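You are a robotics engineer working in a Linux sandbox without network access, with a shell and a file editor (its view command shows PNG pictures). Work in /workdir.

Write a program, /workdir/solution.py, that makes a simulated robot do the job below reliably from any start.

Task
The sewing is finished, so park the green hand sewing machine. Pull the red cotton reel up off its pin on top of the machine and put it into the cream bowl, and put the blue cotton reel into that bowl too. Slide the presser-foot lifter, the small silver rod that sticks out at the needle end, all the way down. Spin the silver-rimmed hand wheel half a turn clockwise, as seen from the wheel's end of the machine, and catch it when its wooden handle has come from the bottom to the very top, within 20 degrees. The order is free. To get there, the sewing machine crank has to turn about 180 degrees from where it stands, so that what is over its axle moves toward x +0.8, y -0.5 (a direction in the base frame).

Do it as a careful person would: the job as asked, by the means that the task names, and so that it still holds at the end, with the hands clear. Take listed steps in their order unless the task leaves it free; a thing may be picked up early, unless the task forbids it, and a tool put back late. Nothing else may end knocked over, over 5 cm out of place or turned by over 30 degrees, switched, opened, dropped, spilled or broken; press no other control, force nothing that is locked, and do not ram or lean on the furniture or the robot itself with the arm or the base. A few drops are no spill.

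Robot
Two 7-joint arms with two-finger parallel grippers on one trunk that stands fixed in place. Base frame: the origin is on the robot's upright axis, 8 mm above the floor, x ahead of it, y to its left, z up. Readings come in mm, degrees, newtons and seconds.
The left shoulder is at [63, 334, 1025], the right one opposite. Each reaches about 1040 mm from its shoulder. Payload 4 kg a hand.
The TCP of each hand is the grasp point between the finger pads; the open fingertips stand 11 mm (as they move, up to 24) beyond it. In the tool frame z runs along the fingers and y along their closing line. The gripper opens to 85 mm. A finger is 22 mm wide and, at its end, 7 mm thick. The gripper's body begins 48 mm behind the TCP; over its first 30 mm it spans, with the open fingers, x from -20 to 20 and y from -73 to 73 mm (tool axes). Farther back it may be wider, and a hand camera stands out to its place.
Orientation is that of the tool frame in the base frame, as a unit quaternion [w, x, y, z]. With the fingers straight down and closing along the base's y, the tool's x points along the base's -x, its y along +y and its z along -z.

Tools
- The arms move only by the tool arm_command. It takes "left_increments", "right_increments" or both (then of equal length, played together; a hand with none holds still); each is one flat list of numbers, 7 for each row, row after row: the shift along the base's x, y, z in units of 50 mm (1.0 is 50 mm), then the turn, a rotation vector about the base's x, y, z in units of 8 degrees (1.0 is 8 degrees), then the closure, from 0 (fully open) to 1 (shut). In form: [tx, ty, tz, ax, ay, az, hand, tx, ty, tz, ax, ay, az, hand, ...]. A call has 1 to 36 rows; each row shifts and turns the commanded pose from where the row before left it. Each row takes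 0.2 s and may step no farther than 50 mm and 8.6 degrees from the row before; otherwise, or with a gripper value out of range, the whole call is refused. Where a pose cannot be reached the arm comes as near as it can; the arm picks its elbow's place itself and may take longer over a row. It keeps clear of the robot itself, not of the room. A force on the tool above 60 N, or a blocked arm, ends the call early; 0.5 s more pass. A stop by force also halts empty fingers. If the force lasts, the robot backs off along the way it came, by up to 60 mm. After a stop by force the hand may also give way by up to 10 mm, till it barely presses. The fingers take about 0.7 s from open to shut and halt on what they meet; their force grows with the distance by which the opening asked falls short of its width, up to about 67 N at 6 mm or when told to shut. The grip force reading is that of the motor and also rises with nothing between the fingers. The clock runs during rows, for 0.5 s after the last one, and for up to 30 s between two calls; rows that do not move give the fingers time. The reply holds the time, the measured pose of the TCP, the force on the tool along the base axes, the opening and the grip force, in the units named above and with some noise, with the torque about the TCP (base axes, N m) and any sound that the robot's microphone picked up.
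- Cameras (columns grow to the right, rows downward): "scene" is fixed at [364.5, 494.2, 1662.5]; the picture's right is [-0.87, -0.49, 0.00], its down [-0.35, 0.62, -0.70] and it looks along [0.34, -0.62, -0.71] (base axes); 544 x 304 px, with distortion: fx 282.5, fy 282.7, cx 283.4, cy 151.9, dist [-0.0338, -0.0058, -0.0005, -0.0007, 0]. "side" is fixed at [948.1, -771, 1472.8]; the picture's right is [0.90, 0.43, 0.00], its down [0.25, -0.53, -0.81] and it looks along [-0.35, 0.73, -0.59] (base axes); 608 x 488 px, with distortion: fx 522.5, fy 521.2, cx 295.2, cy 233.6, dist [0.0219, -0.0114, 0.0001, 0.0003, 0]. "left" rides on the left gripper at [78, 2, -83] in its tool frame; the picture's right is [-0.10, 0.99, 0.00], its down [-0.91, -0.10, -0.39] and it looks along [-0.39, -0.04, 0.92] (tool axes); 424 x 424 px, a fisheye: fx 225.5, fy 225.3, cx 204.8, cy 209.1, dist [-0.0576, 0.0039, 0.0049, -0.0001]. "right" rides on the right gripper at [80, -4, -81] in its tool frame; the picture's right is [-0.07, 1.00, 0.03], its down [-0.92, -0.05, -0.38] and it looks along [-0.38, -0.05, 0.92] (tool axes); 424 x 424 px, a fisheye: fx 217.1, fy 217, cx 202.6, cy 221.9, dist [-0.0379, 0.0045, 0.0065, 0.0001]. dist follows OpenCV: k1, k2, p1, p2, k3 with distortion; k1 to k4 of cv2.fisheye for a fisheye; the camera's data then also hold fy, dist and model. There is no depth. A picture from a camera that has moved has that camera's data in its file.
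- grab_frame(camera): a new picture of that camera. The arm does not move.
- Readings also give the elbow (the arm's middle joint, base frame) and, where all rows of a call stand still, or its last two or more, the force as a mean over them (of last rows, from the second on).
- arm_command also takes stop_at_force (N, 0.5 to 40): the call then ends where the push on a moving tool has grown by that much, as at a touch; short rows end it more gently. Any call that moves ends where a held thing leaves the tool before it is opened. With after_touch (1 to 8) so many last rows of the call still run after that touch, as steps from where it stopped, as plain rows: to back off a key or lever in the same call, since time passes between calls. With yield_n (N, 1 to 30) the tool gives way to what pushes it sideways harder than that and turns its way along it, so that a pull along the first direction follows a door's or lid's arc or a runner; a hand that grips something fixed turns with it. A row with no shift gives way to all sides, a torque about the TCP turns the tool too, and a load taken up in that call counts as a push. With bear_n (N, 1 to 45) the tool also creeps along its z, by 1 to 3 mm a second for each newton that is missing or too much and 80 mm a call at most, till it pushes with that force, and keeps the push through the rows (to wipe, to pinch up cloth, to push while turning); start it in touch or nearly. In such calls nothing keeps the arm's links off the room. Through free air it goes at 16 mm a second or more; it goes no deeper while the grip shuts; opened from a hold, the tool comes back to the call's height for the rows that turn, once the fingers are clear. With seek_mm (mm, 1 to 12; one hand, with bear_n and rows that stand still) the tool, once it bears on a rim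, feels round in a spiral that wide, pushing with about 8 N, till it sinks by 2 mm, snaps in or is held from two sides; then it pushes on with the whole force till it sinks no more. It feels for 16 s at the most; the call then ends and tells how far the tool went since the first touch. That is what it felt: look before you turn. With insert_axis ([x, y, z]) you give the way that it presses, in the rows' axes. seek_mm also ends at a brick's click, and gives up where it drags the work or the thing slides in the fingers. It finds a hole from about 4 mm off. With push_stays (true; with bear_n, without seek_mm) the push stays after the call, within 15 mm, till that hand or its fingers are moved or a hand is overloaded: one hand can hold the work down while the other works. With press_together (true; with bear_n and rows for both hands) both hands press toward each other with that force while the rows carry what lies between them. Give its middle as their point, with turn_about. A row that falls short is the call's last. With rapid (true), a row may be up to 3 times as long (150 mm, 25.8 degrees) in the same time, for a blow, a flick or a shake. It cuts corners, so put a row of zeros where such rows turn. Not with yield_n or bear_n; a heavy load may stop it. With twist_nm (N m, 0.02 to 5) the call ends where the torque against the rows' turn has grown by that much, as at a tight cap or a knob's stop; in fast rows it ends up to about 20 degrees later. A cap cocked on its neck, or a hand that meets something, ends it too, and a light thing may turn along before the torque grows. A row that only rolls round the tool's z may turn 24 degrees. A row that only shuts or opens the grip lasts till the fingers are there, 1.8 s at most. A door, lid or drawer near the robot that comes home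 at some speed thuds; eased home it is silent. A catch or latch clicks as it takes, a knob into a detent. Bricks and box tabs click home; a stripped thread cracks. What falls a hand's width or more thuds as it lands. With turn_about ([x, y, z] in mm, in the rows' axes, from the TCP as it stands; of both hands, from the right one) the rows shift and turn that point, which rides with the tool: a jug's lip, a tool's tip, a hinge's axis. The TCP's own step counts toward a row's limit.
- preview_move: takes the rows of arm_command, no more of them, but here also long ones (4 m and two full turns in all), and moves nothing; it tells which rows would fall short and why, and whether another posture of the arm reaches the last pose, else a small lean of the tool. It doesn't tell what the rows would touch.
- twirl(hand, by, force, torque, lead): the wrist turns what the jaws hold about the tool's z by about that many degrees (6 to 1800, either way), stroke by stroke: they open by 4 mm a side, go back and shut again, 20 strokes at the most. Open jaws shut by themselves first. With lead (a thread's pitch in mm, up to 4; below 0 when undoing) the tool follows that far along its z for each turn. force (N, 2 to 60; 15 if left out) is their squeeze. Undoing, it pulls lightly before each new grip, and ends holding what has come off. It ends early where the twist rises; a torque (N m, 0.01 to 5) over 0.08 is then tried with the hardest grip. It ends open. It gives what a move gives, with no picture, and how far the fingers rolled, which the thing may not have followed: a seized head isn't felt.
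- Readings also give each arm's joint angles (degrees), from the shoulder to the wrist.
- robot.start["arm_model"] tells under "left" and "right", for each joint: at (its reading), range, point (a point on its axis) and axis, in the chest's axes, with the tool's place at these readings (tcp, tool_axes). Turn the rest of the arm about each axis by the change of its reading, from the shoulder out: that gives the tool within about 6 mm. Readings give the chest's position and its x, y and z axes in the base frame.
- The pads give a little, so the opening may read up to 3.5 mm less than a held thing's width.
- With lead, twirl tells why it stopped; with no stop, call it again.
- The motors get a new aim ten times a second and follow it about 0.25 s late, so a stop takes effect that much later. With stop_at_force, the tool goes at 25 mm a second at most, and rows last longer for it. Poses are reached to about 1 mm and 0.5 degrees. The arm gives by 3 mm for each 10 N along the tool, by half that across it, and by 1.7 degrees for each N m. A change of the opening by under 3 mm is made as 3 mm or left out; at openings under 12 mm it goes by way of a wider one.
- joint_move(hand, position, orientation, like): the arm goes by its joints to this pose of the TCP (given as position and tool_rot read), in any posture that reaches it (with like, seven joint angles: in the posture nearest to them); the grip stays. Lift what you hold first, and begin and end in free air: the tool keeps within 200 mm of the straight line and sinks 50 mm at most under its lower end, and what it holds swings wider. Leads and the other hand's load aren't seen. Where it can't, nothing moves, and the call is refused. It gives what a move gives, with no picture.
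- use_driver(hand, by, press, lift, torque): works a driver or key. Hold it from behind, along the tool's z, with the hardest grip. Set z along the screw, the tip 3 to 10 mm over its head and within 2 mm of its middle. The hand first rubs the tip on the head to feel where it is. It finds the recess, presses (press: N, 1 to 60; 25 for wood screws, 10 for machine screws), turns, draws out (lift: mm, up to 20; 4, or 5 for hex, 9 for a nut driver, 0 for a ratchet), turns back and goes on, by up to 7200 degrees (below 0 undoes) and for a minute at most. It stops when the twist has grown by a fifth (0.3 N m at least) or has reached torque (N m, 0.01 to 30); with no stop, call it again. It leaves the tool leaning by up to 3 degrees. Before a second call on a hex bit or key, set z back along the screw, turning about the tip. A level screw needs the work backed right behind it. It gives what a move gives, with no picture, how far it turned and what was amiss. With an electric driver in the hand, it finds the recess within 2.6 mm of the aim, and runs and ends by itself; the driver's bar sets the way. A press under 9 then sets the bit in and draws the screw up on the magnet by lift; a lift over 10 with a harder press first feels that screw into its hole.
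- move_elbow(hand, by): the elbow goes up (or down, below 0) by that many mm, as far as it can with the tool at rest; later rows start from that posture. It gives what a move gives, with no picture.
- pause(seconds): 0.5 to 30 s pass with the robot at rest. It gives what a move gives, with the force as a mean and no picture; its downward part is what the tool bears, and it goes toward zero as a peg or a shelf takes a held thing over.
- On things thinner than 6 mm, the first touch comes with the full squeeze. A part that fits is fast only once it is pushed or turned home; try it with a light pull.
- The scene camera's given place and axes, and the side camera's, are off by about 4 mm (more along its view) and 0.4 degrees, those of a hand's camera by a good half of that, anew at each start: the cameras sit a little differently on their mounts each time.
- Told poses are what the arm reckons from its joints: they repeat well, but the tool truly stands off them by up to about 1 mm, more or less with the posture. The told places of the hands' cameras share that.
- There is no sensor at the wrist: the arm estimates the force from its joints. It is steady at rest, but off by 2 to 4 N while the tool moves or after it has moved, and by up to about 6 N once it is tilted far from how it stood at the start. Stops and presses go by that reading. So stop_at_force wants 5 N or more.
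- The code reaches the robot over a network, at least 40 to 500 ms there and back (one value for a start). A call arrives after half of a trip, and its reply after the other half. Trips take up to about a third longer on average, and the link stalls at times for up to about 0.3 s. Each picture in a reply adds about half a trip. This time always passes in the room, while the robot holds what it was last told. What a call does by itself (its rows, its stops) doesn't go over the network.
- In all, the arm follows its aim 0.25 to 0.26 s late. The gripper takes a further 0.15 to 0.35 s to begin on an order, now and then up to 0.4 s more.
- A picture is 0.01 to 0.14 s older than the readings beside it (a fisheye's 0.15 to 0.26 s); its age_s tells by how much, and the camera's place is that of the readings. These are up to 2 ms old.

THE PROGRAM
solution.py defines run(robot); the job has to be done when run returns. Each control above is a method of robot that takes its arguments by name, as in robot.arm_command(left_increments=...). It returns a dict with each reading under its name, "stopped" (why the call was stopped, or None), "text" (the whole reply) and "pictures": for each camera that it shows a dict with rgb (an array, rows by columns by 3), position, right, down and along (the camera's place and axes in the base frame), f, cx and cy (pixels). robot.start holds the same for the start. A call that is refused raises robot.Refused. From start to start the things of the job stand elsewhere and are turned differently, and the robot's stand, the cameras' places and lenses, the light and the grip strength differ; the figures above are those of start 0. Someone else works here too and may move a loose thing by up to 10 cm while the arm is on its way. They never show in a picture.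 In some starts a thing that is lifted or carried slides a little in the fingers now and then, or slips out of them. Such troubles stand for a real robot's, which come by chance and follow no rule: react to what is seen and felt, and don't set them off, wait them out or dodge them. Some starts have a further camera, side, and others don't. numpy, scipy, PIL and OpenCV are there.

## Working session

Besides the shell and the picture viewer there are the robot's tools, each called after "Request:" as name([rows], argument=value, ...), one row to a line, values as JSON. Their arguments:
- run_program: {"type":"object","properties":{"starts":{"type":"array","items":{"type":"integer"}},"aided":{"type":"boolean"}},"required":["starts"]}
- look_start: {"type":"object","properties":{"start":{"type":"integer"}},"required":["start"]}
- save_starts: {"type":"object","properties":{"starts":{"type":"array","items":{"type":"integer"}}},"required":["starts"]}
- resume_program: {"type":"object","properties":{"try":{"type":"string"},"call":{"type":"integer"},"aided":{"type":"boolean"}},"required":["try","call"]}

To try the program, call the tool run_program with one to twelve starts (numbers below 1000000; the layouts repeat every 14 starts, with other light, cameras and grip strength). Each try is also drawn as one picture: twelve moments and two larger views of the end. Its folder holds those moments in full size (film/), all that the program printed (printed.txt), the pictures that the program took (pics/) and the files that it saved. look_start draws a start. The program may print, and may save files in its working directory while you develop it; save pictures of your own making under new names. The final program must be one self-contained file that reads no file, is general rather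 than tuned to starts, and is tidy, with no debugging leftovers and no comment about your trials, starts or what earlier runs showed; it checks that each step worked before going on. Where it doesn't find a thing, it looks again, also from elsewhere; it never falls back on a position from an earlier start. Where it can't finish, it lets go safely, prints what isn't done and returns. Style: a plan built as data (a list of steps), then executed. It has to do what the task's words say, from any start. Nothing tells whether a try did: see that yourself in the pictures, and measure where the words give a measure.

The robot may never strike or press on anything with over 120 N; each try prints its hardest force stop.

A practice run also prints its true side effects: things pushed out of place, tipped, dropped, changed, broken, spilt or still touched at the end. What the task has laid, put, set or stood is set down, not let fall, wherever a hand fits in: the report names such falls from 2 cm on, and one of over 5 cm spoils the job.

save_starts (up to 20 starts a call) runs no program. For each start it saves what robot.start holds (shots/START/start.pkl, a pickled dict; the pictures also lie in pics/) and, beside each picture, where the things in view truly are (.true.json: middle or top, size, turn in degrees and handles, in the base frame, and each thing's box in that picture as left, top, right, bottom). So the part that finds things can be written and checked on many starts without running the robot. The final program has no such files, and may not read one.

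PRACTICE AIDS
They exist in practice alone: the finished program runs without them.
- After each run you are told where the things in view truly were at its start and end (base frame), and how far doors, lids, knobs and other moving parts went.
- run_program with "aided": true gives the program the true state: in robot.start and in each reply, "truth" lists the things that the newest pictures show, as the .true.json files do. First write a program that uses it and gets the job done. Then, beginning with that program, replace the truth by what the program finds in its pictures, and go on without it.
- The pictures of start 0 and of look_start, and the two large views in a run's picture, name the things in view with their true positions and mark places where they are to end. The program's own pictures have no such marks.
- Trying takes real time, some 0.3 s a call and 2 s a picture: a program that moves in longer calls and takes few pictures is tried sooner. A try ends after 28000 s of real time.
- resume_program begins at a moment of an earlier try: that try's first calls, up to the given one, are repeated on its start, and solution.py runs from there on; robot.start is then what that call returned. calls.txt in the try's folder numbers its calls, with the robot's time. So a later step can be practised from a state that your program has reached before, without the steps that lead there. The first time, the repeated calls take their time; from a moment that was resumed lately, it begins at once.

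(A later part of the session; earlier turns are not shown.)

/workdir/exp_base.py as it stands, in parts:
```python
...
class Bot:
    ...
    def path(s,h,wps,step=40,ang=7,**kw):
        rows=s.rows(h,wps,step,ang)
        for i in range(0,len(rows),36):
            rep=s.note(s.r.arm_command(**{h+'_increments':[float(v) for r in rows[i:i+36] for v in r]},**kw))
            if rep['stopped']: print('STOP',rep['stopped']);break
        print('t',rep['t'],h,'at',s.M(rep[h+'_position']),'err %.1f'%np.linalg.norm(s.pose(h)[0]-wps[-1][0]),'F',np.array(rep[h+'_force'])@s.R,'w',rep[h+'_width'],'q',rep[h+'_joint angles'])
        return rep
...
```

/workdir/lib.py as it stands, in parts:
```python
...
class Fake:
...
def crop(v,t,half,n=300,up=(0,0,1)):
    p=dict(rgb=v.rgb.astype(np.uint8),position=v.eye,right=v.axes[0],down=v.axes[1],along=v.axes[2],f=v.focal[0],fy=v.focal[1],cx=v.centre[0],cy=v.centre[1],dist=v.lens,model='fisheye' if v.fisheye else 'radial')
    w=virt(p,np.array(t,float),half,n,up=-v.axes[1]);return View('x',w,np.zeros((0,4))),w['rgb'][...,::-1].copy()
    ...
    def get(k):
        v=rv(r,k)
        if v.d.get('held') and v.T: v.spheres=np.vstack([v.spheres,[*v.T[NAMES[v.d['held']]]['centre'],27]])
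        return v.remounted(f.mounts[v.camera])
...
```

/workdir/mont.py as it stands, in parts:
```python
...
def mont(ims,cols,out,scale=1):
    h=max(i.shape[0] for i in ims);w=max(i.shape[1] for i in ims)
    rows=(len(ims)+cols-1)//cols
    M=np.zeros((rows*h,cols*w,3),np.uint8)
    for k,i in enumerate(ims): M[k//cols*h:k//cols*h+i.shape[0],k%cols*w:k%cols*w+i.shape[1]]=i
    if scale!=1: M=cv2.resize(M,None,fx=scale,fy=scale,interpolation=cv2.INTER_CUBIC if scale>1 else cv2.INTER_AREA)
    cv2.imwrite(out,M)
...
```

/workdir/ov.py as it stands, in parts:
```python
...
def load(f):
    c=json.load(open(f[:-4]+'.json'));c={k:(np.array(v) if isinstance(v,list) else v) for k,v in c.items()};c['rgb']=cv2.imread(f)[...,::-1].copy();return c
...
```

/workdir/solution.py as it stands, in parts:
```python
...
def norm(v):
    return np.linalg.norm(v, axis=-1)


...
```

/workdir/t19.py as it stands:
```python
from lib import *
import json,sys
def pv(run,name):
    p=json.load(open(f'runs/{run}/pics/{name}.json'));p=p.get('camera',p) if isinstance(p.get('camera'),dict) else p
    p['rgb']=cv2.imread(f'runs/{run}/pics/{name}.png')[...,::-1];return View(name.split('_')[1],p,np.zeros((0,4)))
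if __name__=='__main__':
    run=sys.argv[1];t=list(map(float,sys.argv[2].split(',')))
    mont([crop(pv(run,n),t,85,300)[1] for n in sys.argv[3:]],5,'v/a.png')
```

View /workdir/v/a8.png

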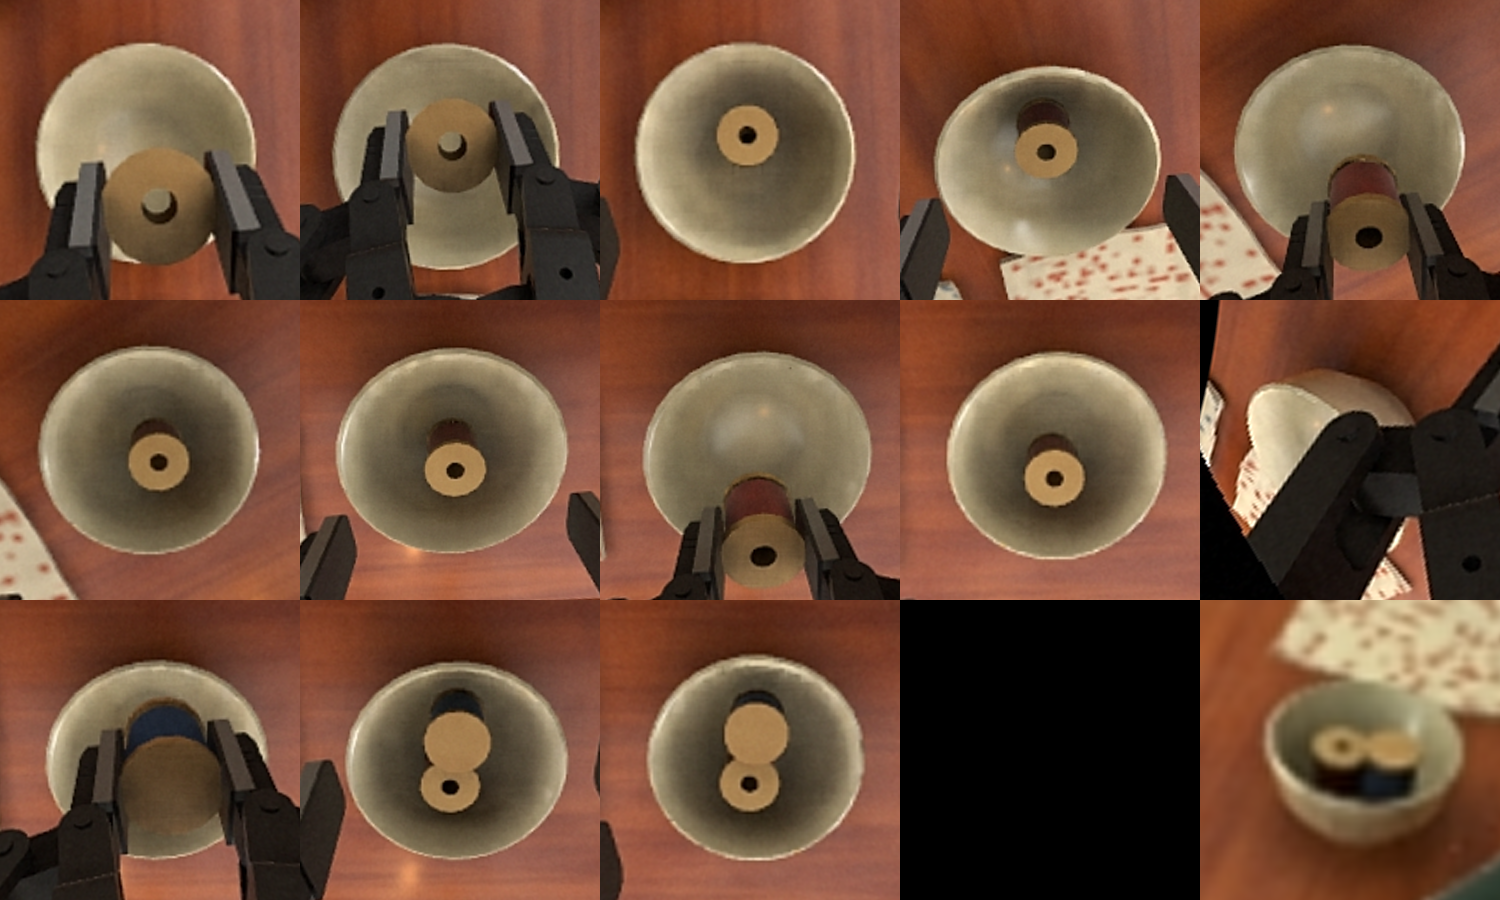

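View /workdir/v/a7.png

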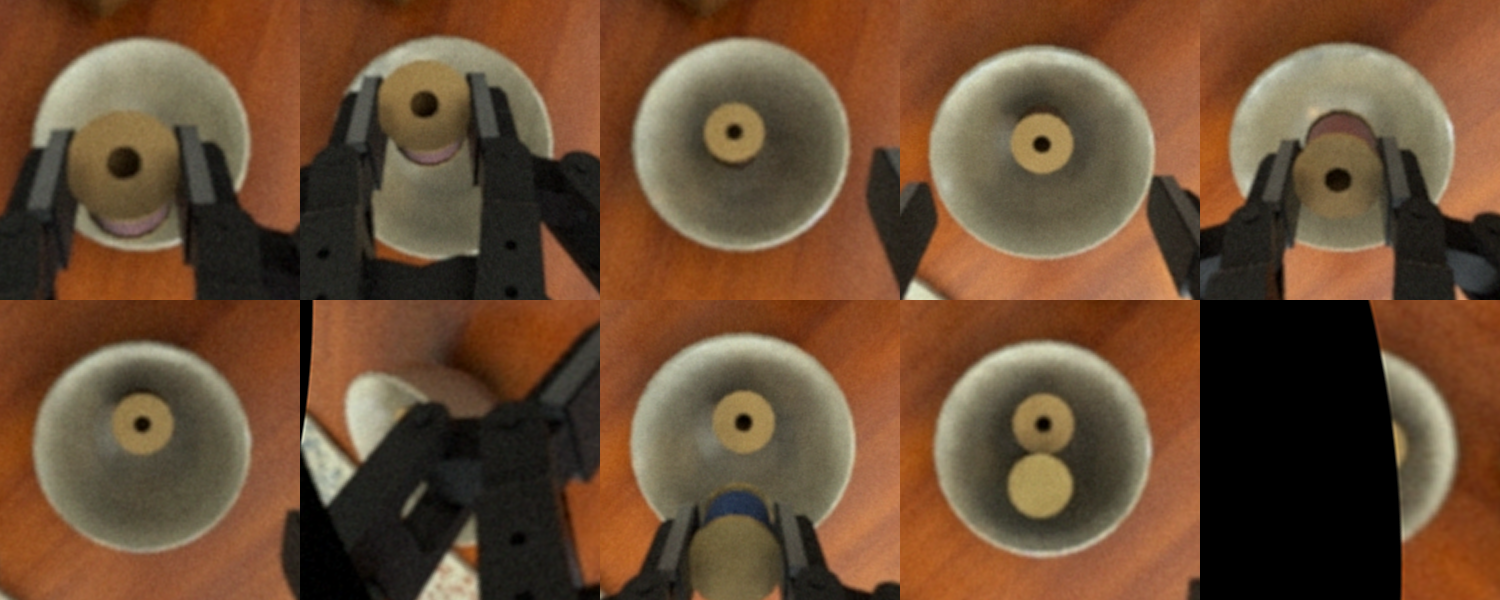

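```bash
cd /workdir && cat > t21.py <<'E'
from t19 import *
import glob,os
T={70009:((709,253,784),(754,-203,960)),70010:((531,-397,788),(146,-799,965)),70011:((497,499,778),(864,75,955)),70012:((232,611,789),(641,299,966)),70013:((103,594,785),(636,627,962))}
top=[];bot=[]
for s,(b,c) in T.items():
    run=f'021_start{s}'
    names=sorted(os.path.basename(p)[:-4] for p in glob.glob(f'runs/{run}/pics/*.png') if 'left' in p or 'right' in p)
    def last(t,d,cos):
        for n in names[::-1]:
            p=json.load(open(f'runs/{run}/pics/{n}.json'));p=p['camera'] if isinstance(p.get('camera'),dict) else p
            v=np.array(t)-p['position'];r=np.linalg.norm(v)
            if r<d and v@p['along']/r>cos:return n
    nb,nc=last(b,330,.9),last(c,500,.7);print(s,nb,nc,names[-1])
    top.append(crop(pv(run,nb),list(map(float,b)),85,300)[1]);bot.append(crop(pv(run,nc),list(map(float,c)),130,300)[1])
mont(top+bot,5,'v/a.png')
E
python t21.py; cmp solution.py runs/021_start70013/solution.py && cmp solution.py runs/020_start70000/solution.py && echo same; cat runs/020_start7000*/printed.txt
```

```text
70009 089_left 163_right 163_right
70010 085_right 157_right 157_right
70011 090_left 181_right 181_right
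70012 101_left 174_right 174_right
70013 086_left 158_left 158_left
same
put the red reel into the bowl: stopped in row 8 (right hand): the held thing left the tool; the commanded pose is now the measured one
The sewing machine is parked.
The sewing machine is parked.
The sewing machine is parked.
The sewing machine is parked.
The sewing machine is parked.
The sewing machine is parked.
The sewing machine is parked.
```

View /workdir/v/a.png

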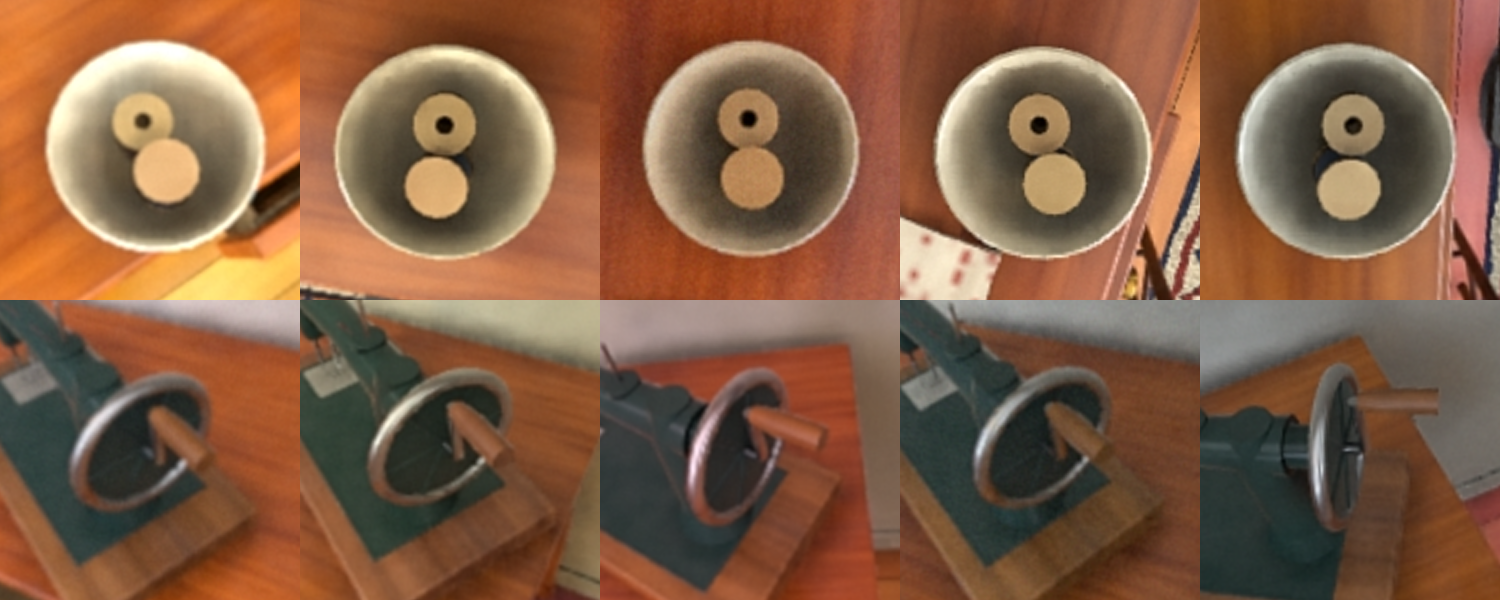

